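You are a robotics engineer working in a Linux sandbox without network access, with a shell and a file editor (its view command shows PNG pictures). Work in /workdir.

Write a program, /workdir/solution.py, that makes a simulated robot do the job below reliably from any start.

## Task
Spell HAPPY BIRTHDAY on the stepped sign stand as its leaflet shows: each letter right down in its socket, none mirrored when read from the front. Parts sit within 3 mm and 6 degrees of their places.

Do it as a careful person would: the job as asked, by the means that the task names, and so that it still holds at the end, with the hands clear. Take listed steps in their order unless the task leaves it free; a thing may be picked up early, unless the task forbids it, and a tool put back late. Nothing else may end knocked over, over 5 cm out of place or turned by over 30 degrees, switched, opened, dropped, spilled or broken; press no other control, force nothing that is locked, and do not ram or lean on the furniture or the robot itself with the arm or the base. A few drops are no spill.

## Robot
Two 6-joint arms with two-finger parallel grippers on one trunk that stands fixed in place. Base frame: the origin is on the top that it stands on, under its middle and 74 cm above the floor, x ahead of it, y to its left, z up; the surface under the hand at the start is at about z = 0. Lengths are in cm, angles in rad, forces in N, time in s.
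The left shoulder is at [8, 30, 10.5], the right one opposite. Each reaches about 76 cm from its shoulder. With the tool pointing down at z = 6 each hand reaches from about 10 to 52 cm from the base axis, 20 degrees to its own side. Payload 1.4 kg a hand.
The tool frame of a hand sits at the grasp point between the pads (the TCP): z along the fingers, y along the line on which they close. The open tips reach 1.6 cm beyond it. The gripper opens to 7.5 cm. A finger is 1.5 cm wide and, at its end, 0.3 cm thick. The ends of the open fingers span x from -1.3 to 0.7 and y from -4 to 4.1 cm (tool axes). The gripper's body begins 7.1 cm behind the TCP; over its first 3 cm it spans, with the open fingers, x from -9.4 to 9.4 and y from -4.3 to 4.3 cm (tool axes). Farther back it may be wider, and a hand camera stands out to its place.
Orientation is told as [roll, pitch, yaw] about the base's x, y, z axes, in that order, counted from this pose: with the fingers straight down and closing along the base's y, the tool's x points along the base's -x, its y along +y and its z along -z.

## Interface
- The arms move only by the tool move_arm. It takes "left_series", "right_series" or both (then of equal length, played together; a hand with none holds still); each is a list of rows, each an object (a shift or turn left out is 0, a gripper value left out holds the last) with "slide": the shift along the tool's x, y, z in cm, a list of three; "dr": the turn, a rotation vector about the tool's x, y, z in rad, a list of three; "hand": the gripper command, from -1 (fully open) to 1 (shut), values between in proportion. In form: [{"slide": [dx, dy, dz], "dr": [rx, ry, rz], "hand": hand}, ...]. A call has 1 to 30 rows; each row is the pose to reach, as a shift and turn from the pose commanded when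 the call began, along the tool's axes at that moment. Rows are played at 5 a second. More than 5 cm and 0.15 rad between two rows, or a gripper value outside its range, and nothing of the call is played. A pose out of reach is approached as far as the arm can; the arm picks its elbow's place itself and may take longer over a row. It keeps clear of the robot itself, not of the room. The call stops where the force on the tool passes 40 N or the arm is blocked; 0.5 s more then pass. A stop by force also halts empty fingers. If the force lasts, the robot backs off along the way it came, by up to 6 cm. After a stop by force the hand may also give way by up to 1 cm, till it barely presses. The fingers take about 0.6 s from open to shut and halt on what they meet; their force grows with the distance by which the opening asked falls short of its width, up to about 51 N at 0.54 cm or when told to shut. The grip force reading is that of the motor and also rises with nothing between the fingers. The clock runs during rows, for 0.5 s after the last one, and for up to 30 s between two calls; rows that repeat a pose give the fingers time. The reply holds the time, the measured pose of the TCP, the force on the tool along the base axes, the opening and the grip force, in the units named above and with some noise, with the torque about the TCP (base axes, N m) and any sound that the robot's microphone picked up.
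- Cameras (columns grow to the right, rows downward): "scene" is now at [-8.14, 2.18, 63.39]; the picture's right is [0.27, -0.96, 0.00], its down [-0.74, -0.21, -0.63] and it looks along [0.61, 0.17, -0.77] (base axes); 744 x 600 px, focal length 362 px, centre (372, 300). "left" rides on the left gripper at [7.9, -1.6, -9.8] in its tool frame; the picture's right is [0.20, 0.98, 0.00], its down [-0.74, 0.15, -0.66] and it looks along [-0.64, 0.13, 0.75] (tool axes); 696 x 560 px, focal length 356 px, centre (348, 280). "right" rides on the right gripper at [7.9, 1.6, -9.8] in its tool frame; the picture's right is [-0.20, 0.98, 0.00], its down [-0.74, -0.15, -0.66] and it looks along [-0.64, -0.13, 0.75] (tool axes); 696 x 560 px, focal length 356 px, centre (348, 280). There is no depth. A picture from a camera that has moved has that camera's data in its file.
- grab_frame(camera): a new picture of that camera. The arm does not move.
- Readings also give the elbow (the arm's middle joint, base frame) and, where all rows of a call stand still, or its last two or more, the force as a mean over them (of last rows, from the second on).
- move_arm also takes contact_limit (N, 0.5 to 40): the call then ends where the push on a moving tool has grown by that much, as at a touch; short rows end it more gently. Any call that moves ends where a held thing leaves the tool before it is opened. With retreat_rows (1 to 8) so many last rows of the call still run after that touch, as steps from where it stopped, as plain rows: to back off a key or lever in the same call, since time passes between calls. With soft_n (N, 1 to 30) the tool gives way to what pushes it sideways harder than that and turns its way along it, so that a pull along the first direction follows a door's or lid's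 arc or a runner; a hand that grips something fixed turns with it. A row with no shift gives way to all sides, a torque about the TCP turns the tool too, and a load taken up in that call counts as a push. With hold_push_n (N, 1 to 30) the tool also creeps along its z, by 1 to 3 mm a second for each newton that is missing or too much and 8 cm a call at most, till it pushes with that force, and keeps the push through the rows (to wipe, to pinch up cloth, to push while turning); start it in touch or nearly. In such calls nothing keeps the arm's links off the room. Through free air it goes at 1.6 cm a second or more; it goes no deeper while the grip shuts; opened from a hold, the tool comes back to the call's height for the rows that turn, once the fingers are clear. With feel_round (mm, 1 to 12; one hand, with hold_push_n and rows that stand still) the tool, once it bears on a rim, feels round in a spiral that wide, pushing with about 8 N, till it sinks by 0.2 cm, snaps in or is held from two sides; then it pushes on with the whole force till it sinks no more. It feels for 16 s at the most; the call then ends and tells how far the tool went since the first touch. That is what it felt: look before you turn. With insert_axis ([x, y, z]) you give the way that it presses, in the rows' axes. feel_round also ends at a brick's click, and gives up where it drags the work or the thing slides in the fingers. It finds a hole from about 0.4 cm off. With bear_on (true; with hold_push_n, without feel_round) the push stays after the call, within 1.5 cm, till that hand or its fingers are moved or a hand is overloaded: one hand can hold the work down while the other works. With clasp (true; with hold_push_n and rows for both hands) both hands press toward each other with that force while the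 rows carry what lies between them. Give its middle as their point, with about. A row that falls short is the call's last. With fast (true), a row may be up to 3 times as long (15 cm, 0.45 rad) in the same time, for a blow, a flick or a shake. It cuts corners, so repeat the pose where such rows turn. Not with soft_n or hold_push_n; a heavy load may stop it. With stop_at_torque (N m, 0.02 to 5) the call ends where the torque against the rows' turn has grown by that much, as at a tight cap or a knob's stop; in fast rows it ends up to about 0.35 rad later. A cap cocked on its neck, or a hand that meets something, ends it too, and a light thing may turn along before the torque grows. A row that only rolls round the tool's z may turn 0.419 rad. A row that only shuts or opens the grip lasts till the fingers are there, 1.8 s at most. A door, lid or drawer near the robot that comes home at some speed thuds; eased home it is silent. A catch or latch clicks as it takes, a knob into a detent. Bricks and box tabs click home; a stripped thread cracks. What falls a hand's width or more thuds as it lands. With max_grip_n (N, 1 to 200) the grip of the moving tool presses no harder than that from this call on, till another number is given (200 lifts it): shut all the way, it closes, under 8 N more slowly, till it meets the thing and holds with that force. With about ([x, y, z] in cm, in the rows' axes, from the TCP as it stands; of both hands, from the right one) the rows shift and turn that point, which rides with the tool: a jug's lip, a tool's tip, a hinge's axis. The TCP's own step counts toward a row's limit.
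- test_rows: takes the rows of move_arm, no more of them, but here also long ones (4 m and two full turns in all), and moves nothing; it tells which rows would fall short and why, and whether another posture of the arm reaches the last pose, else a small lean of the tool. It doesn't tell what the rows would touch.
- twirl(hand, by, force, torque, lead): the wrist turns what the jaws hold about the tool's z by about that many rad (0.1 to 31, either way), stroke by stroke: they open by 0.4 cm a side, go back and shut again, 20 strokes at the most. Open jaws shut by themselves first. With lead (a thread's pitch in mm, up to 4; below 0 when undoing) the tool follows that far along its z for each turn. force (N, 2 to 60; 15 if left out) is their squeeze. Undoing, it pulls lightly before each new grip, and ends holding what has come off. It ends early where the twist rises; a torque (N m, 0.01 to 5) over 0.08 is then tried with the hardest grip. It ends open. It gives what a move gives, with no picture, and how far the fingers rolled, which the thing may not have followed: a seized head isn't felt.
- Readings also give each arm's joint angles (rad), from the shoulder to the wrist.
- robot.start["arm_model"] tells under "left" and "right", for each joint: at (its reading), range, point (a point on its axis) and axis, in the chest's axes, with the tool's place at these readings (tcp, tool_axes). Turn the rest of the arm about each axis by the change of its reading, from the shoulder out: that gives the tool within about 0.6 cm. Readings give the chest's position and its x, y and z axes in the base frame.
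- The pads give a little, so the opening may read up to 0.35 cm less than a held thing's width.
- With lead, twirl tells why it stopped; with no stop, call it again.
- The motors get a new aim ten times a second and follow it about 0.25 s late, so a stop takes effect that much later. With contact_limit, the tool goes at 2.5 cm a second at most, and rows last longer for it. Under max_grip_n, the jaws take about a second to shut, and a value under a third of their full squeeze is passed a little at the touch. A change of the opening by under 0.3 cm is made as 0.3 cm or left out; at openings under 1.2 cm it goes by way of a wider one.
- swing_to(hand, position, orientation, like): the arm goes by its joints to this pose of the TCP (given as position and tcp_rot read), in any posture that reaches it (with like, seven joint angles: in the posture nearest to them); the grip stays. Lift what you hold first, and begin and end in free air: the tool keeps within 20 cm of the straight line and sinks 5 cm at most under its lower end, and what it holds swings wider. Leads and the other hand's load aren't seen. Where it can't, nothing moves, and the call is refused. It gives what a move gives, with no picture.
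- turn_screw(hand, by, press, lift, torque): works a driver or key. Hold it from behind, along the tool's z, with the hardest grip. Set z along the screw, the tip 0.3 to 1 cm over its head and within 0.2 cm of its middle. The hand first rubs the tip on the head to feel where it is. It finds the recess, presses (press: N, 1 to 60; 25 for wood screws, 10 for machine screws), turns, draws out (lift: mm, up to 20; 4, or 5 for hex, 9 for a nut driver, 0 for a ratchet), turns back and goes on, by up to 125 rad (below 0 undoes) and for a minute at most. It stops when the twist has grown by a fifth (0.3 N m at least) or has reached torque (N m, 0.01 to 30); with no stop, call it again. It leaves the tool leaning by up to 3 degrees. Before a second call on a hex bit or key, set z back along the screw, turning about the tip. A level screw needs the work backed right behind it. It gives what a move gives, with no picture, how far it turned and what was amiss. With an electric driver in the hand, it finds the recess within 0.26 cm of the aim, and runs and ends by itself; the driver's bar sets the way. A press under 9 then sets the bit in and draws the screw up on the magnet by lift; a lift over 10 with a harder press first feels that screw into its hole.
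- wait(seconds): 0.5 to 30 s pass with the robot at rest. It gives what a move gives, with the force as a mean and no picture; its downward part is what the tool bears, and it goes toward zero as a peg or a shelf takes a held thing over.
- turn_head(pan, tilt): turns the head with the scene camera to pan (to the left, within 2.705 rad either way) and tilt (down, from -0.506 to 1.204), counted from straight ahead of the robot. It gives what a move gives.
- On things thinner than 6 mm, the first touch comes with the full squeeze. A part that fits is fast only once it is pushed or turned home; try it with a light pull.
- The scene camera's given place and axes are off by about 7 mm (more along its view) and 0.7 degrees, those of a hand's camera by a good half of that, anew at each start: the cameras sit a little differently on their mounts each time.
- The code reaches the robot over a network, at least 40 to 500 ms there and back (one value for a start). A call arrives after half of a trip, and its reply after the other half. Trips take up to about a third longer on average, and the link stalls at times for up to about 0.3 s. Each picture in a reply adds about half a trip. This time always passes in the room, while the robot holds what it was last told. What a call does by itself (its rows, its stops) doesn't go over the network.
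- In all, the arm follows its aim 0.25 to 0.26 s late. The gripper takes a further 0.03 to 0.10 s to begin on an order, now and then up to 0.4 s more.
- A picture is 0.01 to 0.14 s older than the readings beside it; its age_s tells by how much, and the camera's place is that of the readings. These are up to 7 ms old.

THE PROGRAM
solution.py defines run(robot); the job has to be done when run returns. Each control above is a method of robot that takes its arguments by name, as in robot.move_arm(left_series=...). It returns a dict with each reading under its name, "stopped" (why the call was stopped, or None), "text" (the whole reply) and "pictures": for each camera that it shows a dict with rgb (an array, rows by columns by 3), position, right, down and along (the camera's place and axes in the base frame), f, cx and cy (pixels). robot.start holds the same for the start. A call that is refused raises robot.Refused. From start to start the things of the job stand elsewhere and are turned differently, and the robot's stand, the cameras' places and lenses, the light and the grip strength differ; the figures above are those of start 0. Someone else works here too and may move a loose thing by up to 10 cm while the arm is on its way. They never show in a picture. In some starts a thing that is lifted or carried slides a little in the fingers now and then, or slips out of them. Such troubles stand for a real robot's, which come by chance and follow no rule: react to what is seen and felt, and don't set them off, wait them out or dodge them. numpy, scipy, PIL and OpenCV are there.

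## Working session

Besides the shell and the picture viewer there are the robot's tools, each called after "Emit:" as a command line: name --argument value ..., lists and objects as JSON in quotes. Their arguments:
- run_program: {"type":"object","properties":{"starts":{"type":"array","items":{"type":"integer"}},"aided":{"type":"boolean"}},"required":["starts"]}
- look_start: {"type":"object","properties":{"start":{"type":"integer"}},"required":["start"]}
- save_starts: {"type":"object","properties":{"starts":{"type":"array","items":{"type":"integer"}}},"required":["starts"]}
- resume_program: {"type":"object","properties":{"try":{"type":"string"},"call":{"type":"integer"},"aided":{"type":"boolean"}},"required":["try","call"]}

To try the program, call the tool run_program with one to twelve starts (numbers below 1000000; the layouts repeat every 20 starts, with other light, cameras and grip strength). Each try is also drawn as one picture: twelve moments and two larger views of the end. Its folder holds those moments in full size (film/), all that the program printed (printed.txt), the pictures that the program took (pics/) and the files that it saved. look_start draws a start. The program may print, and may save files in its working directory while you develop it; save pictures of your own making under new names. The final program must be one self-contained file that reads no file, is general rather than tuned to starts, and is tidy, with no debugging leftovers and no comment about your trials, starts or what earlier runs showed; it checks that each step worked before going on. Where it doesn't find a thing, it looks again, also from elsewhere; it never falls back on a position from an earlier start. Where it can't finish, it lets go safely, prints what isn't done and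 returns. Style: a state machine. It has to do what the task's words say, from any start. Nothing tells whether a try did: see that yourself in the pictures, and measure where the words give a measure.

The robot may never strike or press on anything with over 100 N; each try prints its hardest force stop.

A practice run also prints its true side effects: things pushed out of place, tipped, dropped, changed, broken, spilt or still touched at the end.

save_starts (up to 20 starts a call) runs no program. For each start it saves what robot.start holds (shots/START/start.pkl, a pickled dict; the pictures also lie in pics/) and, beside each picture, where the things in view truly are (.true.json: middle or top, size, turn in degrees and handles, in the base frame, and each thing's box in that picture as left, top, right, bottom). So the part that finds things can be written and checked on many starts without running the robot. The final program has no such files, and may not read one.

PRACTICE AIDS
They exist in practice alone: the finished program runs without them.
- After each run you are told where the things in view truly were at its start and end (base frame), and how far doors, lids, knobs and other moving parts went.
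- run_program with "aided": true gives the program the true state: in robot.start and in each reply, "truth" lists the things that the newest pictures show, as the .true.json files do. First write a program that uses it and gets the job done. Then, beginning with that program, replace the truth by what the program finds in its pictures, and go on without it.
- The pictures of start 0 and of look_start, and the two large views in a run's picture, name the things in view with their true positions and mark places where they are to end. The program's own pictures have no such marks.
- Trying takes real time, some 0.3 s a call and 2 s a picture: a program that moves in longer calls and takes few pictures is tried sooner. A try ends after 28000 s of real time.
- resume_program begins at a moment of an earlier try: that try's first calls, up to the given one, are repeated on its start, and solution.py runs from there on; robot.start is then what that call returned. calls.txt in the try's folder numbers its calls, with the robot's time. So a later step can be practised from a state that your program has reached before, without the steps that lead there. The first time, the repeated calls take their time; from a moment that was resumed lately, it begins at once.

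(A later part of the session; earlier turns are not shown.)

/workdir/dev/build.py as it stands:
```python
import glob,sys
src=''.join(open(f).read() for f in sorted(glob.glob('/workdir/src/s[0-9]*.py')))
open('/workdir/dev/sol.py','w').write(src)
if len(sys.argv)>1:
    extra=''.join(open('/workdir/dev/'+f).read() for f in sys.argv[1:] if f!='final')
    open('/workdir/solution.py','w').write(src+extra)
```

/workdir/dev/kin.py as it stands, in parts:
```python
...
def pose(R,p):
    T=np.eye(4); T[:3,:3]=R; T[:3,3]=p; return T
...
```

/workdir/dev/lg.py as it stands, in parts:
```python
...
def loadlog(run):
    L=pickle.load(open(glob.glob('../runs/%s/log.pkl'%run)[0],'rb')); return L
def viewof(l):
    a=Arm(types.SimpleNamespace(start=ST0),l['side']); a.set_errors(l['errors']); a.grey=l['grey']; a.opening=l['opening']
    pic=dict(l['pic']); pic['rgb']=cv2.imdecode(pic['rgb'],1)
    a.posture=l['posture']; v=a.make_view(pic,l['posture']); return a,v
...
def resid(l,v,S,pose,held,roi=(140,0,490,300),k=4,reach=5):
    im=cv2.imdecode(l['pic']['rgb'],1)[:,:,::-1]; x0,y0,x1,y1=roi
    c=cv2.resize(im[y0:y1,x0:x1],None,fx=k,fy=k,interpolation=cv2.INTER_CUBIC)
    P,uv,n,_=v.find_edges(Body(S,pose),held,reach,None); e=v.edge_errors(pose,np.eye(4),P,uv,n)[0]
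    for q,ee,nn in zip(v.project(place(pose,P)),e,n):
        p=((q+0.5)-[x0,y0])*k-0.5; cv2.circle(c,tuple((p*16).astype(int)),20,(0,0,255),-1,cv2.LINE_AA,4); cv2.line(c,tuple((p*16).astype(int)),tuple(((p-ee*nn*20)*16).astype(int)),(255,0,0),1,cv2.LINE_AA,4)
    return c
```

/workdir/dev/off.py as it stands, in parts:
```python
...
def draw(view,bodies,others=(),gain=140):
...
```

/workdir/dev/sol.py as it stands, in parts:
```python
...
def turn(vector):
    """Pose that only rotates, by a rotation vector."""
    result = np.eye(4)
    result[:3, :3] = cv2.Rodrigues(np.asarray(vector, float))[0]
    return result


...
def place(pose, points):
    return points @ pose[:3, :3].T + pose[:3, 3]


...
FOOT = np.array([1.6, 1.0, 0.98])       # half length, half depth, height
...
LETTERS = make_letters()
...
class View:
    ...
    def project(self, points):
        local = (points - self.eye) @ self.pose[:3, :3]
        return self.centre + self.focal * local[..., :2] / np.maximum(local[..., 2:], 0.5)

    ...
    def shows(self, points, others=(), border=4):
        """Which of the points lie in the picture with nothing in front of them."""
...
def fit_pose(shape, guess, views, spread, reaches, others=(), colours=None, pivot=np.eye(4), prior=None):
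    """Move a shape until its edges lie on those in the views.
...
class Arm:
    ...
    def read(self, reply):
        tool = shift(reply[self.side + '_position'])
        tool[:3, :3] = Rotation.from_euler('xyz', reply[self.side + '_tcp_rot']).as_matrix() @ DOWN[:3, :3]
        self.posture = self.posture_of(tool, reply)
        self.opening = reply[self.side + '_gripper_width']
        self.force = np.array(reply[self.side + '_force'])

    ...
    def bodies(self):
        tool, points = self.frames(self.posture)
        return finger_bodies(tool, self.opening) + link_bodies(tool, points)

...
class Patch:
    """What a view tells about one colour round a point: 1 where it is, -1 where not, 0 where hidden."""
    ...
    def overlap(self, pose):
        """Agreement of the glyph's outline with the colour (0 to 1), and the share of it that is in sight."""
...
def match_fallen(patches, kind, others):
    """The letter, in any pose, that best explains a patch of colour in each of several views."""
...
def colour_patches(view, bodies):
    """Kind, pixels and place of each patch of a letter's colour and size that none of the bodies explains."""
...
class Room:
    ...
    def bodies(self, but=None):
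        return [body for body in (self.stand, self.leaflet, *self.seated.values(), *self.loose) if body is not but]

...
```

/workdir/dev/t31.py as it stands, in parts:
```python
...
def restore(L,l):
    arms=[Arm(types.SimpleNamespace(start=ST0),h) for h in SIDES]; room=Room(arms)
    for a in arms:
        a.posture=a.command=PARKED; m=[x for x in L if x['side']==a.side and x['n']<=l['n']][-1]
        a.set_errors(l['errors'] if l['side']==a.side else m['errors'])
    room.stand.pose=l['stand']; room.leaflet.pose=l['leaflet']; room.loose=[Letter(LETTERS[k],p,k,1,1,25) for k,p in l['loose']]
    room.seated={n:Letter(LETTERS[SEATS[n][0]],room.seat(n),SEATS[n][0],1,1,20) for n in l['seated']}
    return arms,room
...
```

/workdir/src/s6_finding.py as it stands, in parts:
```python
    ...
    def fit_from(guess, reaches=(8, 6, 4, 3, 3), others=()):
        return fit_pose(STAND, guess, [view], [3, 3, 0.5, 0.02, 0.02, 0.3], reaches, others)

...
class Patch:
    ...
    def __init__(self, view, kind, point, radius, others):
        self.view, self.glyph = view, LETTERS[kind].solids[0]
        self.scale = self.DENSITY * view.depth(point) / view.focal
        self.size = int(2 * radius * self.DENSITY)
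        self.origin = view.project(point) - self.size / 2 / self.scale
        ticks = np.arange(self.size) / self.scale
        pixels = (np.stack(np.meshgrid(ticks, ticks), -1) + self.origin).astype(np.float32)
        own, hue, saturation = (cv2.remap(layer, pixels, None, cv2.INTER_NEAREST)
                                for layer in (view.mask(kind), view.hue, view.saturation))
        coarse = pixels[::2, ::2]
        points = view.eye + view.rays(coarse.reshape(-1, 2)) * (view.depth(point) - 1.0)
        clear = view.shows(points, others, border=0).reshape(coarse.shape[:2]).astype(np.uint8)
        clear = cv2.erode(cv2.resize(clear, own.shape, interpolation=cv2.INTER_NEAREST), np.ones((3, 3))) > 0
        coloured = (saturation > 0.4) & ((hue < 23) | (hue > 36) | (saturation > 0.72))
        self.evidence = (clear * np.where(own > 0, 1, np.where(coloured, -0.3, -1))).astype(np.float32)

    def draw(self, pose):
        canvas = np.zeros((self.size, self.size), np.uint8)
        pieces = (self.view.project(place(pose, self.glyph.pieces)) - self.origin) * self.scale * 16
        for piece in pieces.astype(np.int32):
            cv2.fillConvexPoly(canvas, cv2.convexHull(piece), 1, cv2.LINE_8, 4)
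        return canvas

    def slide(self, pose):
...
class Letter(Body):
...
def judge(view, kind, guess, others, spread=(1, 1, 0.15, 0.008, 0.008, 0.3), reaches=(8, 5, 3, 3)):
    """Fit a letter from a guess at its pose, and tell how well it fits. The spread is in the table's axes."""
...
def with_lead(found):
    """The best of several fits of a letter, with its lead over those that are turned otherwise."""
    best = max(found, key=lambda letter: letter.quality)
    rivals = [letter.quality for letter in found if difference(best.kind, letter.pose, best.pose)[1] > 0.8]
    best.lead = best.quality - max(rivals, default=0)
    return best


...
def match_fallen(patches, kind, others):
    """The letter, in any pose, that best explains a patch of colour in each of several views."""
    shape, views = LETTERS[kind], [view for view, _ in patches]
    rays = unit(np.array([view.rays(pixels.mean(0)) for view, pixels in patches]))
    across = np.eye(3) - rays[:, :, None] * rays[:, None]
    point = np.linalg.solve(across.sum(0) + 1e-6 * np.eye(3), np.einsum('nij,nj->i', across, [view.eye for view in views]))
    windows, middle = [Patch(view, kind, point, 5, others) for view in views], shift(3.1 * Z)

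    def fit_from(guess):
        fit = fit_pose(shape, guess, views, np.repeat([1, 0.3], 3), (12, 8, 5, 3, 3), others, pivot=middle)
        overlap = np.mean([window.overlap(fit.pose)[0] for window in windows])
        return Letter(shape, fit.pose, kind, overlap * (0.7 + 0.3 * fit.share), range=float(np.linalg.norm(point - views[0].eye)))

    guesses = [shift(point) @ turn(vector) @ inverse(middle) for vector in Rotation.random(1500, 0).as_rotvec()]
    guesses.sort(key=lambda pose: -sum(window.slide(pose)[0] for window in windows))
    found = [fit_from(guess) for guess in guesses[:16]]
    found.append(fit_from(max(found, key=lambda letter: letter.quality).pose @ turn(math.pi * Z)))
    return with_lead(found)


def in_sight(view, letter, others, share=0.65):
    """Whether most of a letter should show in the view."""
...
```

Emit:
run_program --starts '[0,1,2,3]' --aided true

```text
start 0: the program ran to its end; ended at 3564 s after 1386 calls; force stops 0; side effects: none; picture: runs/022_start0/film.png
truly, at the start (base frame, cm): birthday sign stand middle [36.2, 15.6, 3.4], turned -86.0 degrees; capital h sign letter middle [25.8, 3.9, 2.5], turned -49.0 degrees; capital p sign letter middle [43.0, -8.8, 2.5], turned -146.0 degrees; capital p sign letter middle [41.5, 43.3, 2.5], turned -62.0 degrees; capital y sign letter middle [24.9, 13.1, 2.5], turned 49.0 degrees; capital b sign letter middle [21.2, -3.9, 2.5], turned -109.0 degrees; capital i sign letter middle [37.1, 37.5, 2.5], turned 133.0 degrees; capital r sign letter middle [20.3, 19.8, 2.5], turned -48.0 degrees; capital t sign letter middle [19.2, 10.5, 2.5], turned -107.0 degrees; capital h sign letter middle [33.7, -7.6, 2.5], turned -57.0 degrees; capital d sign letter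 middle [24.6, 30.0, 2.5], turned -78.0 degrees; capital a sign letter middle [25.1, -13.0, 2.5], turned -163.0 degrees; capital y sign letter middle [32.2, 45.2, 2.5], turned -52.0 degrees; screen panel middle [42.0, -27.0, 2.0], turned -90.0 degrees; eraser bar middle [33.0, -27.0, 2.8], turned 0.0 degrees; parts rest middle [35.0, -27.0, 1.0], turned -90.0 degrees
truly, at the end (base frame, cm): birthday sign stand middle [36.2, 15.6, 3.4], turned -86.0 degrees; capital h sign letter middle [38.9, 23.8, 8.5], turned -85.0 degrees; capital a sign letter middle [37.9, 36.0, 0.9], turned 48.0 degrees; capital p sign letter middle [39.5, 15.8, 8.5], turned -85.0 degrees; capital p sign letter middle [46.2, 17.0, 0.9], turned 124.0 degrees; capital y sign letter middle [24.9, 13.1, 2.5], turned 49.0 degrees; capital b sign letter middle [21.2, -3.9, 2.5], turned -109.0 degrees; capital i sign letter middle [39.7, 41.0, 0.9], turned -176.0 degrees; capital r sign letter middle [20.3, 19.8, 2.5], turned -48.0 degrees; capital t sign letter middle [19.2, 10.5, 2.5], turned -107.0 degrees; capital h sign letter middle [44.5, -0.3, 0.9], turned 67.0 degrees; capital d sign letter middle [24.6, 30.0, 2.5], turned -78.0 degrees; capital a sign letter middle [39.2, 19.8, 8.5], turned 95.0 degrees; capital y sign letter middle [32.2, 45.2, 2.5], turned -52.0 degrees
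Not done. Not in their sockets: P (place 4), Y (place 5), B (place 6), I (place 7), R (place 8), T (place 9), H (place 10), D (place 11), A (place 12), Y (place 13)
calls 1386 pictures 344 cpu 438

start 1: the program ran to its end; ended at 759 s after 375 calls; force stops 0; side effects: none; picture: runs/022_start1/film.png
truly, at the start (base frame, cm): birthday sign stand middle [39.1, 15.8, 3.4], turned -92.0 degrees; capital h sign letter middle [13.4, 12.4, 2.5], turned -125.0 degrees; capital a sign letter middle [19.7, 44.8, 2.5], turned 68.0 degrees; capital p sign letter middle [39.2, -5.2, 2.5], turned -147.0 degrees; capital p sign letter middle [45.6, 40.2, 2.5], turned -63.0 degrees; capital y sign letter middle [21.9, 19.8, 2.5], turned -129.0 degrees; capital b sign letter middle [31.4, -5.9, 2.5], turned -100.0 degrees; capital i sign letter middle [34.7, 38.1, 2.5], turned 118.0 degrees; capital r sign letter middle [27.7, 17.9, 2.5], turned -91.0 degrees; capital t sign letter middle [19.1, 12.2, 2.5], turned -150.0 degrees; capital h sign letter middle [35.3, -17.1, 2.5], turned -83.0 degrees; capital d sign letter middle [14.8, 27.1, 2.5], turned 77.0 degrees; capital a sign letter middle [27.1, -13.9, 2.5], turned 134.0 degrees; capital y sign letter middle [46.5, 47.1, 2.5], turned 31.0 degrees; screen panel middle [42.0, -27.0, 2.0], turned -90.0 degrees; eraser bar middle [33.0, -27.0, 2.8], turned 0.0 degrees
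truly, at the end (base frame, cm): birthday sign stand middle [39.1, 15.8, 3.4], turned -92.0 degrees; capital h sign letter middle [29.8, 15.8, 1.3], turned 170.0 degrees; capital a sign letter middle [15.8, -1.0, 2.5], turned -77.0 degrees; capital p sign letter middle [42.4, 15.7, 8.5], turned -92.0 degrees; capital p sign letter middle [50.6, 34.9, 0.9], turned -86.0 degrees; capital y sign letter middle [21.9, 19.8, 2.5], turned -129.0 degrees; capital b sign letter middle [31.4, -5.9, 2.5], turned -100.0 degrees; capital i sign letter middle [34.7, 38.1, 2.5], turned 118.0 degrees; capital r sign letter middle [27.5, 17.9, 2.5], turned -93.0 degrees; capital t sign letter middle [19.1, 12.2, 2.5], turned -150.0 degrees; capital h sign letter middle [42.7, 23.7, 8.5], turned -92.0 degrees; capital d sign letter middle [14.8, 27.1, 2.5], turned 77.0 degrees; capital a sign letter middle [42.5, 19.7, 8.5], turned 89.0 degrees; capital y sign letter middle [19.0, -10.8, 2.5], turned -82.0 degrees
Not done. Not in their sockets: P (place 4), Y (place 5), B (place 6), I (place 7), R (place 8), T (place 9), H (place 10), D (place 11), A (place 12), Y (place 13)
calls 375 pictures 72 cpu 70

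start 2: the program ran to its end; ended at 804 s after 366 calls; force stops 0; side effects: none; picture: runs/022_start2/film.png
truly, at the start (base frame, cm): birthday sign stand middle [42.7, 17.5, 3.4], turned -98.0 degrees; capital h sign letter middle [28.8, -4.8, 2.5], turned -80.0 degrees; capital a sign letter middle [20.1, 41.2, 2.5], turned 63.0 degrees; capital p sign letter middle [46.3, -5.4, 2.5], turned -170.0 degrees; capital p sign letter middle [47.1, 39.1, 2.5], turned -142.0 degrees; capital y sign letter middle [26.0, 19.2, 2.5], turned 32.0 degrees; capital b sign letter middle [38.8, -3.9, 2.5], turned -85.0 degrees; capital i sign letter middle [29.4, 29.2, 2.5], turned 139.0 degrees; capital r sign letter middle [29.7, 14.5, 2.5], turned -7.0 degrees; capital t sign letter middle [29.3, 3.9, 2.5], turned -102.0 degrees; capital h sign letter middle [52.6, -16.5, 2.5], turned -63.0 degrees; capital d sign letter middle [39.6, 44.1, 2.5], turned 79.0 degrees; capital a sign letter middle [39.9, -10.0, 2.5], turned 143.0 degrees; capital y sign letter middle [38.8, 50.3, 2.5], turned 30.0 degrees; eraser bar middle [38.0, -27.0, 2.8], turned 0.0 degrees; parts rest middle [40.0, -27.0, 1.0], turned -90.0 degrees
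truly, at the end (base frame, cm): birthday sign stand middle [42.7, 17.5, 3.4], turned -98.0 degrees; capital h sign letter middle [18.3, 5.3, 0.9], turned 171.0 degrees; capital a sign letter middle [34.5, 40.3, 0.9], turned 146.0 degrees; capital p sign letter middle [46.3, -5.4, 2.5], turned -170.0 degrees; capital p sign letter middle [45.2, 17.3, 8.1], turned 131.0 degrees; capital y sign letter middle [26.0, 19.2, 2.5], turned 32.0 degrees; capital b sign letter middle [24.0, -2.3, 2.5], turned -173.0 degrees; capital i sign letter middle [29.4, 29.2, 2.5], turned 139.0 degrees; capital r sign letter middle [29.7, 14.5, 2.5], turned -7.0 degrees; capital t sign letter middle [29.3, 3.9, 2.5], turned -102.0 degrees; capital h sign letter middle [47.1, 24.9, 8.5], turned -98.0 degrees; capital d sign letter middle [39.6, 44.1, 2.5], turned 79.0 degrees; capital a sign letter middle [46.6, 21.0, 8.5], turned 82.0 degrees; capital y sign letter middle [38.8, 50.3, 2.5], turned 30.0 degrees
Not done. Not in their sockets: P (place 3), P (place 4), Y (place 5), B (place 6), I (place 7), R (place 8), T (place 9), H (place 10), D (place 11), A (place 12), Y (place 13)
calls 366 pictures 70 cpu 80

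start 3: the program ran to its end; ended at 844 s after 320 calls; force stops 0; side effects: none; picture: runs/022_start3/film.png
truly, at the start (base frame, cm): birthday sign stand middle [38.9, 6.9, 3.4], turned -87.0 degrees; capital h sign letter middle [21.4, -14.6, 2.5], turned -94.0 degrees; capital a sign letter middle [17.1, 22.4, 2.5], turned 81.0 degrees; capital p sign letter middle [37.3, -20.6, 2.5], turned 174.0 degrees; capital p sign letter middle [41.8, 29.1, 2.5], turned -50.0 degrees; capital y sign letter middle [25.8, 20.0, 2.5], turned -14.0 degrees; capital b sign letter middle [36.8, -15.3, 2.5], turned -94.0 degrees; capital i sign letter middle [35.2, 30.8, 2.5], turned -179.0 degrees; capital r sign letter middle [27.0, 11.2, 2.5], turned -45.0 degrees; capital t sign letter middle [26.1, -1.8, 2.5], turned -149.0 degrees; capital h sign letter middle [43.9, -24.4, 2.5], turned -45.0 degrees; capital d sign letter middle [19.5, 15.7, 2.5], turned 129.0 degrees; capital a sign letter middle [31.3, -16.9, 2.5], turned -81.0 degrees; capital y sign letter middle [35.1, 39.1, 2.5], turned 89.0 degrees; screen panel middle [42.0, -37.0, 2.0], turned -90.0 degrees; eraser bar middle [33.0, -37.0, 2.8], turned 0.0 degrees
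truly, at the end (base frame, cm): birthday sign stand middle [38.9, 6.9, 3.4], turned -87.0 degrees; capital h sign letter middle [41.9, 15.1, 8.5], turned -87.0 degrees; capital a sign letter middle [42.0, 11.1, 8.5], turned -88.0 degrees; capital p sign letter middle [42.2, 7.1, 8.5], turned -88.0 degrees; capital p sign letter middle [42.2, 24.3, 0.9], turned 154.0 degrees; capital y sign letter middle [25.8, 20.0, 2.5], turned -14.0 degrees; capital b sign letter middle [36.8, -15.3, 2.5], turned -94.0 degrees; capital i sign letter middle [19.3, 5.8, 2.5], turned 176.0 degrees; capital r sign letter middle [27.0, 11.2, 2.5], turned -45.0 degrees; capital t sign letter middle [26.1, -1.8, 2.5], turned -149.0 degrees; capital h sign letter middle [43.9, -24.4, 2.5], turned -45.0 degrees; capital d sign letter middle [19.5, 15.7, 2.5], turned 129.0 degrees; capital a sign letter middle [31.3, -16.9, 2.5], turned -81.0 degrees; capital y sign letter middle [35.1, 39.1, 2.5], turned 89.0 degrees
Not done. Not in their sockets: P (place 4), Y (place 5), B (place 6), I (place 7), R (place 8), T (place 9), H (place 10), D (place 11), A (place 12), Y (place 13)
calls 320 pictures 57 cpu 59
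```

```bash
cd /workdir; for s in 1 2 3 0; do echo == $s; grep -vE "^\[[0-9]+\]   (head|stand|hold|push|seat)|\] new .* True 0\.[89]" runs/022_start$s/notes.txt | grep -E "^\[" | cut -c1-150 | head -50; done
```

```text
== 1
[7] locate 576 0.914 [-259.219   15.19    -0.209   -0.007   -0.018   -1.612]
[64] calibration 16 16 1.637
[65] new Y [46.734 46.823  2.562] True 1.0 41.589
[65] search [] 13 0 0
[65] errand 0 H left 10 0 0.167 0.442
[79] DROP H 0.47 [26.704 12.01  13.6  ]
[80] STOP move_arm None ['heard: thud'] []
[81] halted in carry dropped
[98] examine H 3 3 [29.316 15.494  1.695] 0.803 0.048 [ 0.232  0.972 -0.043]
[98] search [] 13 1 0
[98] errand 0 H left 12 0 1.242 0.947
[132] errand 1 A left 3 1 0.567 0.933
[145] DROP A 1.538 [37.444 30.143 19.761]
[147] halted in carry dropped
[168] search [] 12 1 0
[168] errand 1 A left 11 1 0.576 0.974
[202] errand 2 P left 4 2 0.456 0.454
[215] DROP P 0.483 [45.419 34.17  16.403]
[216] STOP move_arm None ['heard: thud'] []
[217] halted in carry dropped
[229] examine P 3 3 [50.661 34.389  1.665] 0.796 0.132 [-0.087 -0.908 -0.411]
[229] search [] 11 1 0
[229] errand 2 P left 2 2 1.469 0.499
[256] errand 3 Y left 3 None 2.002 1.0
[282] errand 3 A left 79 None 4.599 0.122
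[287] pick: not shown
[307] examine A 4 3 [38.228 29.926  4.853] 0.778 0.778 [-0.015 -0.007  1.   ]
[307] search [] 10 1 0
[307] errand 3 A left 11 None 2.056 0.778
[337] no way 3 [array([[ 0.08 , -0.417,  0.905, 48.523],
[349] examine P 3 3 [50.386 34.432  1.192] 0.768 0.134 [-0.014 -0.996 -0.093]
[349] search [] 10 1 0
[349] no way 3 [array([[ 0.059, -0.093,  0.994, 47.875],
[360] examine P 3 3 [50.401 34.436  1.18 ] 0.769 0.111 [-0.017 -0.995 -0.096]
[360] search [] 10 1 0
[360] no way 3 [array([[ 0.058, -0.097,  0.994, 47.891],
[371] examine P 3 3 [50.362 34.434  1.28 ] 0.746 0.108 [-0.017 -0.996 -0.09 ]
[374] examine P 4 4 [50.36  34.433  1.272] 0.755 0.102 [-0.015 -0.996 -0.09 ]
[374] search [] 10 1 0
[374] no way 3 [array([[ 0.056, -0.09 ,  0.994, 47.848],
== 2
[7] locate 559 0.89 [-256.923   17.45    -0.707   -0.001   -0.01    -1.714]
[63] calibration 16 16 1.121
[64] search [] 13 0 0
[64] errand 0 H left 10 0 0.257 0.999
[79] DROP H 0.512 [39.511  8.321 12.729]
[81] halted in carry dropped
[96] examine H 3 3 [ 49.542 -51.973   1.359] 0.595 0.003 [ 0.642  0.412 -0.646]
[99] examine H 4 4 [ 49.459 -52.066   1.453] 0.558 0.023 [0.808 0.198 0.555]
[115] examine H 3 3 [37.165  4.485  3.168] 0.78 0.053 [ 0.011  0.995 -0.096]
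[115] search [] 13 3 0
[115] errand 0 H right 12 None 3.615 0.954
[145] errand 0 H left 3 0 0.257 0.954
[179] errand 1 A left 3 1 0.617 0.338
[191] DROP A 0.638 [27.202 39.945 15.409]
[192] STOP move_arm None ['heard: thud'] []
[193] halted in carry dropped
[206] examine A 3 3 [34.43  40.418  1.264] 0.802 0.802 [-0.006 -0.996 -0.088]
[206] search [] 12 1 0
[206] errand 1 A left 11 1 0.828 0.982
[240] errand 2 P left 10 2 0.657 0.458
[255] DROP P 1.75 [45.743 19.751 18.609]
[257] halted in carry dropped
[271] examine P 3 3 [44.832 17.53   8.328] 0.773 0.107 [-0.984  0.002 -0.177]
[271] search [] 11 1 0
[271] errand 2 B right 10 None 2.002 0.342
[296] errand 2 H left 86 None 4.0 0.053
[322] no way 2 [array([[-0.982,  0.191,  0.001, 46.267],
[336] examine P 3 3 [44.838 17.489  8.322] 0.774 0.123 [-0.984 -0.009 -0.179]
[336] search [] 11 1 0
[336] no way 2 [array([[-0.992,  0.123,  0.   , 46.31 ],
[350] examine P 3 3 [44.83  17.502  8.332] 0.772 0.126 [-0.983  0.005 -0.184]
[350] search [] 11 1 0
[350] no way 2 [array([[-0.991,  0.137, -0.   , 46.309],
[364] examine P 3 3 [44.837 17.484  8.352] 0.777 0.119 [-0.984  0.006 -0.18 ]
[364] search [] 11 1 0
[364] no way 2 [array([[-0.993,  0.118,  0.   , 46.308],
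== 3
[7] locate 589 0.929 [-262.5      6.216    0.261    0.006   -0.01    -1.524]
[68] calibration 16 16 1.246
[69] search [] 13 0 0
[69] errand 0 H left 11 0 0.056 0.566
[82] DROP H 0.159 [ 27.454 -10.247   9.955]
[84] halted in carry dropped
[88] search [] 13 0 0
[88] errand 0 H left 10 0 0.167 0.889
[119] errand 1 A left 10 1 0.567 0.999
[131] DROP A 0.696 [34.637 14.352 16.41 ]
[133] halted in carry dropped
[137] search [] 12 0 0
[137] errand 1 A left 3 1 0.567 0.92
[170] errand 2 P left 4 2 0.456 0.431
[184] DROP P 1.251 [42.896 16.924 22.962]
[185] STOP move_arm None ['heard: thud'] []
[186] halted in carry dropped
[202] examine P 3 3 [42.848 24.525  1.186] 0.804 0.14 [-0.015  0.987 -0.157]
[202] search [] 12 1 0
[202] errand 2 P right 13 2 1.133 0.6
[233] errand 3 I left 3 None 2.002 0.888
[259] no way 3 [array([[-0.899,  0.037,  0.437, 41.871],
[274] examine P 3 3 [42.853 24.526  1.211] 0.796 0.128 [-0.01   0.986 -0.164]
[274] search [] 10 1 0
[274] no way 3 [array([[-0.872,  0.072,  0.485, 41.629],
[289] examine P 3 3 [42.839 24.561  1.222] 0.811 0.144 [-0.025  0.985 -0.172]
[289] search [] 10 1 0
[289] no way 3 [array([[-0.87 ,  0.063,  0.489, 41.603],
[304] examine P 3 3 [42.875 24.537  1.206] 0.797 0.129 [-0.013  0.985 -0.172]
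[304] search [] 10 1 0
[304] no way 3 [array([[-0.869,  0.074,  0.489, 41.639],
[319] examine P 3 3 [42.851 24.543  1.213] 0.799 0.133 [-0.025  0.985 -0.169]
[319] search [] 10 1 0
[319] no way 3 [array([[-0.87 ,  0.062,  0.489, 41.616],
== 0
[7] locate 590 0.931 [-263.005   15.278   -1.224    0.004    0.002   -1.506]
[64] calibration 16 16 0.97
[65] search [] 13 0 0
[65] errand 0 H left 3 0 0.002 0.983
[79] DROP H 0.316 [39.271  2.613 12.802]
[81] halted in carry dropped
[98] examine H 3 3 [44.916 -0.303  1.252] 0.721 0.107 [-0.003 -0.997 -0.081]
[105] examine H 4 4 [45.015 -0.384  1.191] 0.757 0.093 [ 0.012 -0.996 -0.088]
[105] search [] 13 1 0
[105] errand 0 H left 4 0 0.056 0.964
[113] gone H [45.015 -0.384  1.191] 0.307 33.395
[156] examine H 3 3 [44.894 -0.326  1.259] 0.733 0.112 [ 0.011 -0.996 -0.083]
[163] examine H 4 4 [45.05  -0.398  1.212] 0.757 0.099 [ 0.023 -0.996 -0.089]
[163] search [] 12 1 0
[163] errand 1 A left 3 1 0.402 0.493
[180] DROP A 1.057 [31.975 34.787 21.47 ]
[181] STOP move_arm None ['heard: thud'] []
[182] halted in carry dropped
[188] gone I [37.749 37.869  2.475] 0.224 28.636
[199] examine A 3 3 [38.413 36.007  1.226] 0.721 0.163 [ 0.006  0.999 -0.041]
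[203] examine A 4 4 [38.528 35.982  1.251] 0.642 0.093 [ 0.021 -0.993 -0.116]
[213] examine I 3 3 [40.442 41.09   1.241] 0.695 0.056 [-0.021  0.992 -0.125]
[216] examine I 4 4 [40.495 41.103  1.074] 0.675 0.047 [ 0.006  0.998 -0.06 ]
[225] examine I 3 3 [ 13.176 112.95    2.121] 0.531 0.014 [-0.979 -0.175 -0.105]
[228] examine I 4 4 [ 12.992 113.187   2.072] 0.521 0.005 [ 0.182 -0.981 -0.067]
[237] examine I 3 3 [ 13.118 113.324   2.204] 0.527 0.005 [-0.154  0.972 -0.176]
[240] examine I 4 4 [ 13.045 113.204   1.967] 0.52 0.004 [-0.512 -0.733  0.447]
[250] examine A 3 3 [38.472 35.96   1.182] 0.662 0.041 [-0.53  -0.838 -0.132]
[253] examine A 4 4 [38.507 36.033  1.18 ] 0.644 0.046 [-0.005 -0.995 -0.102]
[287] examine I 3 3 [ 45.879 -58.93   -0.347] 0.473 0.008 [-0.496  0.06   0.866]
[291] examine I 4 4 [ 45.853 -58.906  -0.208] 0.472 0.003 [0.497 0.013 0.868]
[300] examine A 3 3 [ 44.461 -45.339   1.725] 0.488 0.012 [ 0.597 -0.115 -0.794]
[303] examine A 4 4 [ 45.341 -45.7     0.171] 0.479 0.009 [0.127 0.155 0.98 ]
[328] examine A 3 3 [ 45.223 -45.53   -0.151] 0.511 0.027 [-0.038  0.043  0.998]
[331] examine A 4 4 [ 45.294 -45.558  -0.133] 0.501 0.02 [0.001 0.032 1.   ]
[374] search ['I', 'A'] 10 22 18
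[374] errand 1 A left 10 1 0.69 0.941
[404] errand 2 P left 4 2 0.456 0.508
[419] DROP P 1.107 [41.615 28.504 23.278]
[420] STOP move_arm None ['heard: thud'] []
[421] halted in carry dropped
[435] examine P 3 3 [46.824 16.823  1.197] 0.794 0.09 [ 0.055  0.995 -0.087]
[447] examine A 3 3 [38.549 35.905  1.064] 0.7 0.099 [ 0.194 -0.979 -0.058]
[450] examine A 4 4 [38.516 36.02   1.192] 0.652 0.09 [-0.086  0.991 -0.1  ]
[462] examine I 4 3 [40.453 41.024  1.064] 0.692 0.061 [-0.025 -0.995 -0.096]
[492] examine I 3 3 [ 45.855 -58.924  -0.097] 0.609 0.051 [-0.564 -0.149  0.812]
[496] examine I 4 4 [ 45.892 -58.92   -0.17 ] 0.543 0.011 [-0.577 -0.11   0.809]
[515] examine I 3 3 [ 45.783 -58.963   0.047] 0.574 0.023 [-0.191 -0.529  0.826]
[518] examine I 4 4 [ 45.522 -58.946   0.012] 0.511 0.031 [-0.305 -0.398  0.865]
[528] examine A 3 3 [ 45.047 -45.453   1.123] 0.538 0.045 [ 0.59   0.278 -0.758]
```

```bash
cd /workdir/dev; cat off.py | head -40; cat > t50.py <<'EOF'
from t31 import *
run=sys.argv[1]; ns=eval(sys.argv[2]); kind=sys.argv[3]
L=loadlog(run); sel=[l for l in L if ns[0]<=l['n']<=ns[1]]
print([(l['n'],l['state']) for l in sel])
arms,room=restore(L,sel[0]); P=[]
pt=np.array(eval(sys.argv[4]))
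for l in sel:
    a,v=viewof(l)
    near=[(np.linalg.norm(t-pt),px) for k,px,t in colour_patches(v,room.bodies()) if k==kind and np.linalg.norm(t-pt)<7]
    if near: P.append((v,min(near,key=lambda e:e[0])[1],l))
import time; t0=time.time()
let=match_fallen([p[:2] for p in P],kind,room.bodies()); print(time.time()-t0,let.middle,let.quality,let.lead,let.pose)
rows=[]
for v,px,l in P:
    c=v.project(let.middle).astype(int); x0,y0=max(c[0]-55,0),max(c[1]-55,0)
    im=resid(l,v,let.shape,let.pose,room.bodies(),(x0,y0,x0+110,y0+110),4,3)
    w=Patch(v,kind,let.middle,5,room.bodies()); cv=w.draw(let.pose)
    e=np.dstack([cv*255,(w.evidence>0)*255,(w.evidence==0)*255]).astype(np.uint8)
    f=fit_pose(let.shape,let.pose,[v],[1e-3]*6,(3,),room.bodies())
    print(w.overlap(let.pose),f.hits,f.sought)
    rows.append(np.vstack([cv2.resize(im,(440,440)),cv2.resize(e,(440,440),interpolation=0)]))
cv2.imwrite('../view/t50.png',np.hstack(rows)[:,:,::-1])
EOF
python t50.py 022_start0 "(189,203)" A "[38.4,36,1.2]"
```

```text
import pickle,glob,types,sys
from sol import *
import sol
np.set_printoptions(precision=3,suppress=True,linewidth=200)
def tpose(t): return on_table(*t['centre'][:2],math.radians(t['yaw']))
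def load(s):
    L=pickle.load(open('../runs/007_start%d/log.pkl'%s,'rb')); st=pickle.load(open('../shots/%d/start.pkl'%s,'rb'))
    rb=types.SimpleNamespace(start=st); return L,{h:Arm(rb,h) for h in SIDES},st
def draw(view,bodies,others=(),gain=140):
    im=np.clip(view.image[:,:,::-1]*gain,0,255).astype(np.uint8).copy(); k=3
    im=cv2.resize(im,None,fx=k,fy=k,interpolation=cv2.INTER_CUBIC)
    for b in bodies:
        oth=[o for o in others if o is not b]
        for col,rim in b.shape.rims.items():
            P=place(b.pose,rim.edges(place(inverse(b.pose),view.eye))[0]); P=P[view.shows(P,[b,*oth])]
            for q in view.project(P): cv2.circle(im,tuple(((q+0.5)*k*16-8).astype(int)),16,(0,0,255),-1,cv2.LINE_AA,4)
        P,uv,n,_=view.find_edges(b,oth,3,None); e=view.edge_errors(b.pose,np.eye(4),P,uv,n)[0]
        for q in view.project(place(b.pose,P))[abs(e)<0.9]: cv2.circle(im,tuple(((q+0.5)*k*16-8).astype(int)),18,(0,255,0),-1,cv2.LINE_AA,4)
    return im
def crop(view,im,P,r,size=300):
    c=(view.project(P)+0.5)*3; s=r*view.focal/view.depth(P)*3*2/size
    return cv2.warpAffine(im,np.array([[s,0,c[0]-s*size/2],[0,s,c[1]-s*size/2]]),(size,size),flags=cv2.WARP_INVERSE_MAP|cv2.INTER_AREA)
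if __name__=='__main__':
  import time
  out={}
  for s in (3,10,15):
    L,arms,st=load(s); S=[]; t0=time.time()
    p=st['pictures']['scene']; v=View(p,table_colour([p],np.s_[250:500:4,150:600:4]),from_axes([p['right'],p['down'],p['along']],p['position']))
    f=find_stand(v); stand=on_table(*f.pose[:2,3],heading(f.pose)); tr=[t for t in L[-1]['truth'] if 'stand' in t['name']]
    print(s,'scene',f.hits,f.share,stand[:2,3],math.degrees(heading(stand)),time.time()-t0, tr and (tr[0]['centre'],tr[0]['yaw']))
    n=0
    for l in L:
        if l['tag']==('stand',):
            n+=1
            if n%2: continue
            a=arms[l['cam']]; v=a.make_view(l['pic']); f=sight_stand(v,stand)
            if f: S.append(Sighting(a,a.posture,v,f))
    print(len(S),n//2,time.time()-t0,np.round([x.fit.share for x in S],2))
    stand,mis=calibrate(S,stand); bad=[x for x,m in zip(S,mis) if m>4]; S=[x for x,m in zip(S,mis) if m<=4]; stand,mis=calibrate(S,stand); print(stand[:2,3],math.degrees(heading(stand)),mis.round(1),time.time()-t0)
    for a in arms.values(): print(a.errors[:6]*57,a.errors[6:9],a.errors[9:12]*57,a.errors[12:15],a.errors[15:]*57,find_fingertips([x.view for x in S if x.arm is a]).ravel())
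[(193, 'search'), (199, 'search'), (203, 'search')]
1.509343147277832 [38.328 36.012  1.101] 0.628005935290907 0.128394572629061 [[-0.679 -0.081  0.729 36.485]
 [-0.734  0.052 -0.677 37.724]
 [ 0.017 -0.995 -0.095  1.341]
 [ 0.     0.     0.     1.   ]]
(np.float64(0.9198865638039387), np.float64(0.7198538367844093)) 64 128
(np.float64(0.86731843575419), np.float64(1.0)) 47 67
(np.float64(0.40634920634920635), np.float64(1.0)) 18 51
```

View /workdir/view/t50.png

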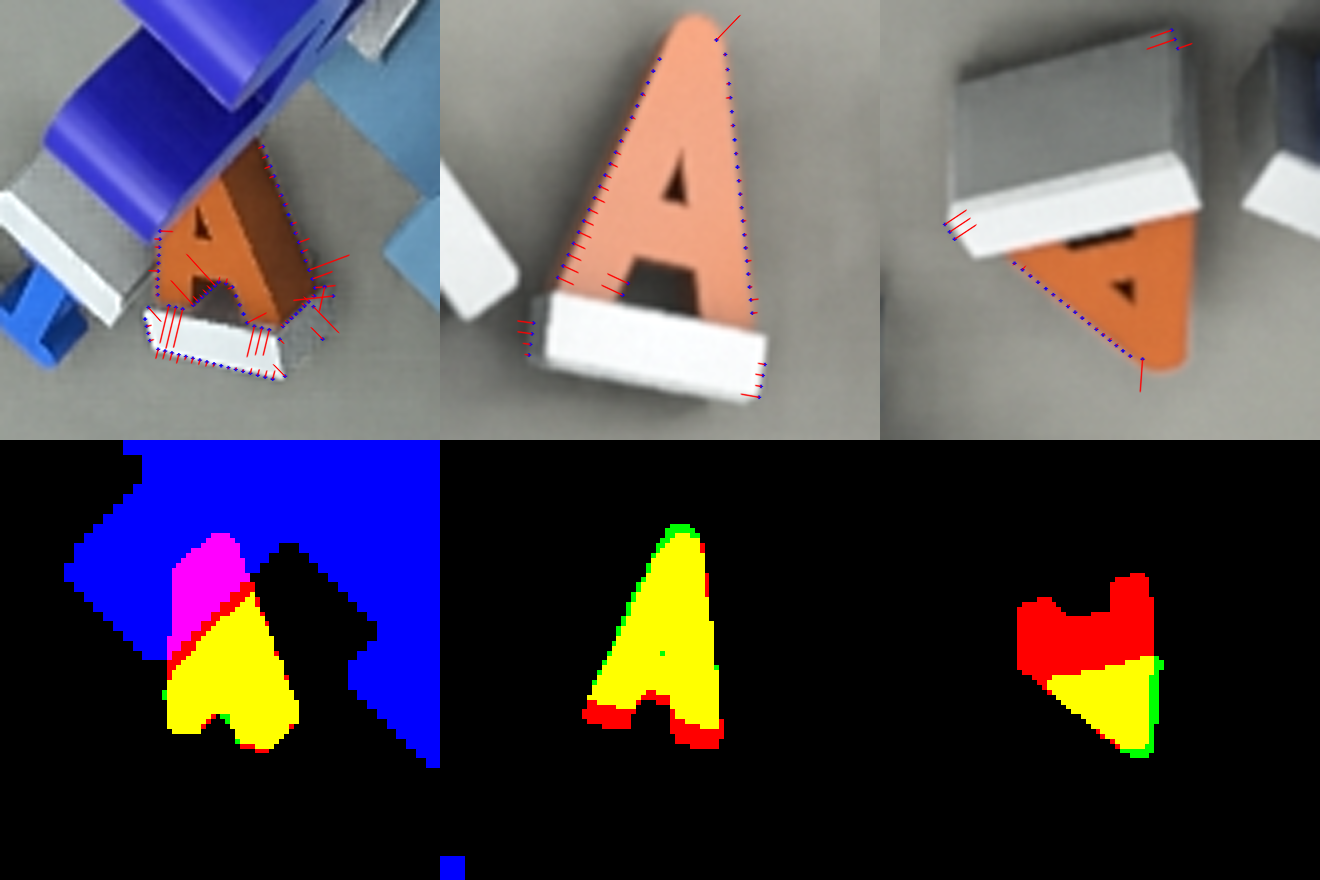

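```bash
cd /workdir; python - <<'EOF'
p='src/s6_finding.py'; s=open(p).read()
def rep(a,b,n=1):
    global s
    assert s.count(a)==n,(a,s.count(a))
    s=s.replace(a,b)
rep("        self.view, self.glyph = view, LETTERS[kind].solids[0]\n","        self.view, (self.glyph, self.foot) = view, LETTERS[kind].solids\n")
rep('''        canvas = np.zeros((self.size, self.size), np.uint8)
        pieces = (self.view.project(place(pose, self.glyph.pieces)) - self.origin) * self.scale * 16
        for piece in pieces.astype(np.int32):
            cv2.fillConvexPoly(canvas, cv2.convexHull(piece), 1, cv2.LINE_8, 4)
        return canvas
''','''        """Where the colour of a letter at that pose shows."""
        canvas, layers = np.zeros((self.size, self.size), np.uint8), [(self.glyph.pieces, 1)]
        if (self.view.eye - pose[:3, 3]) @ pose[:3, 2] < FOOT[2]:
            layers.append((self.foot.corners[None], 0))
        for pieces, colour in layers:
            for piece in ((self.view.project(place(pose, pieces)) - self.origin) * self.scale * 16).astype(np.int32):
                cv2.fillConvexPoly(canvas, cv2.convexHull(piece), colour, cv2.LINE_8, 4)
        return canvas
''')
rep('''    found.append(fit_from(max(found, key=lambda letter: letter.quality).pose @ turn(math.pi * Z)))
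    return with_lead(found)
''','''    found.append(fit_from(max(found, key=lambda letter: letter.quality).pose @ turn(math.pi * Z)))
    best = with_lead(found)
    best.quality = np.mean([judge(view, kind, best.pose, others, np.repeat([0.3, 0.03], 3)).quality for view in views])
    return best
''')
open(p,'w').write(s)
EOF
cd dev; python build.py; python t50.py 022_start0 "(189,203)" A "[38.4,36,1.2]";  python t50.py 022_start0 "(204,216)" I "[40.4,41,1.2]"; cp ../view/t50.png ../view/t50b.png; python t50.py 022_start0 "(278,291)" I "[45.8,-58,1.2]";  python t50.py 022_start2 "(258,271)" P "[44.8,17.5,8.3]"
```

```text
[(193, 'search'), (199, 'search'), (203, 'search')]
1.6396980285644531 [38.329 36.013  1.102] 0.8200590065199332 0.26114620382959514 [[ 0.68   0.081  0.729 36.487]
 [ 0.733 -0.052 -0.678 37.725]
 [-0.017  0.995 -0.095  1.341]
 [ 0.     0.     0.     1.   ]]
(np.float64(0.9181141426790757), np.float64(0.7195121951219512)) 64 128
(np.float64(0.9026162790697675), np.float64(1.0)) 48 67
(np.float64(0.8025078369905956), np.float64(1.0)) 18 51
[(206, 'search'), (210, 'search'), (213, 'search'), (216, 'search')]
2.0767860412597656 [40.495 41.076  1.081] 0.8391265657054627 0.12185527272395325 [[-0.997 -0.    -0.076 40.686]
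 [-0.075  0.056  0.996 38.561]
 [ 0.004  0.998 -0.056  1.221]
 [ 0.     0.     0.     1.   ]]
(np.float64(0.9684929377856195), np.float64(1.0)) 69 163
(np.float64(0.9594460929395401), np.float64(1.0)) 45 60
(np.float64(0.9458067175872648), np.float64(1.0)) 41 76
(np.float64(0.97062326329155), np.float64(1.0)) 29 72
[(280, 'search'), (283, 'search'), (287, 'search'), (291, 'search')]
2.0332977771759033 [ 45.551 -58.36    2.599] 0.4614713471120777 0.05805529393202491 [[ -0.717   0.643  -0.269  46.231]
 [  0.693   0.697  -0.183 -57.896]
 [  0.07   -0.318  -0.945   4.988]
 [  0.      0.      0.      1.   ]]
(np.float64(0.7797330133185016), np.float64(1.0)) 20 60
(np.float64(0.5287588294651867), np.float64(1.0)) 11 72
(np.float64(0.793939393939394), np.float64(1.0)) 6 56
(np.float64(0.8707025383134156), np.float64(1.0)) 13 55
[(263, 'search'), (268, 'search'), (271, 'search')]
2.0758633613586426 [44.832 17.53   8.328] 0.899176534090046 0.2752873426844922 [[-0.115  0.756  0.645 43.203]
 [ 0.135  0.655 -0.743 19.409]
 [-0.984  0.002 -0.177  8.776]
 [ 0.     0.     0.     1.   ]]
(np.float64(0.9423076923076923), np.float64(1.0)) 37 50
(np.float64(0.9704797047970479), np.float64(0.9774614472123369)) 99 149
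(np.float64(0.9743589743589743), np.float64(1.0)) 53 67
```

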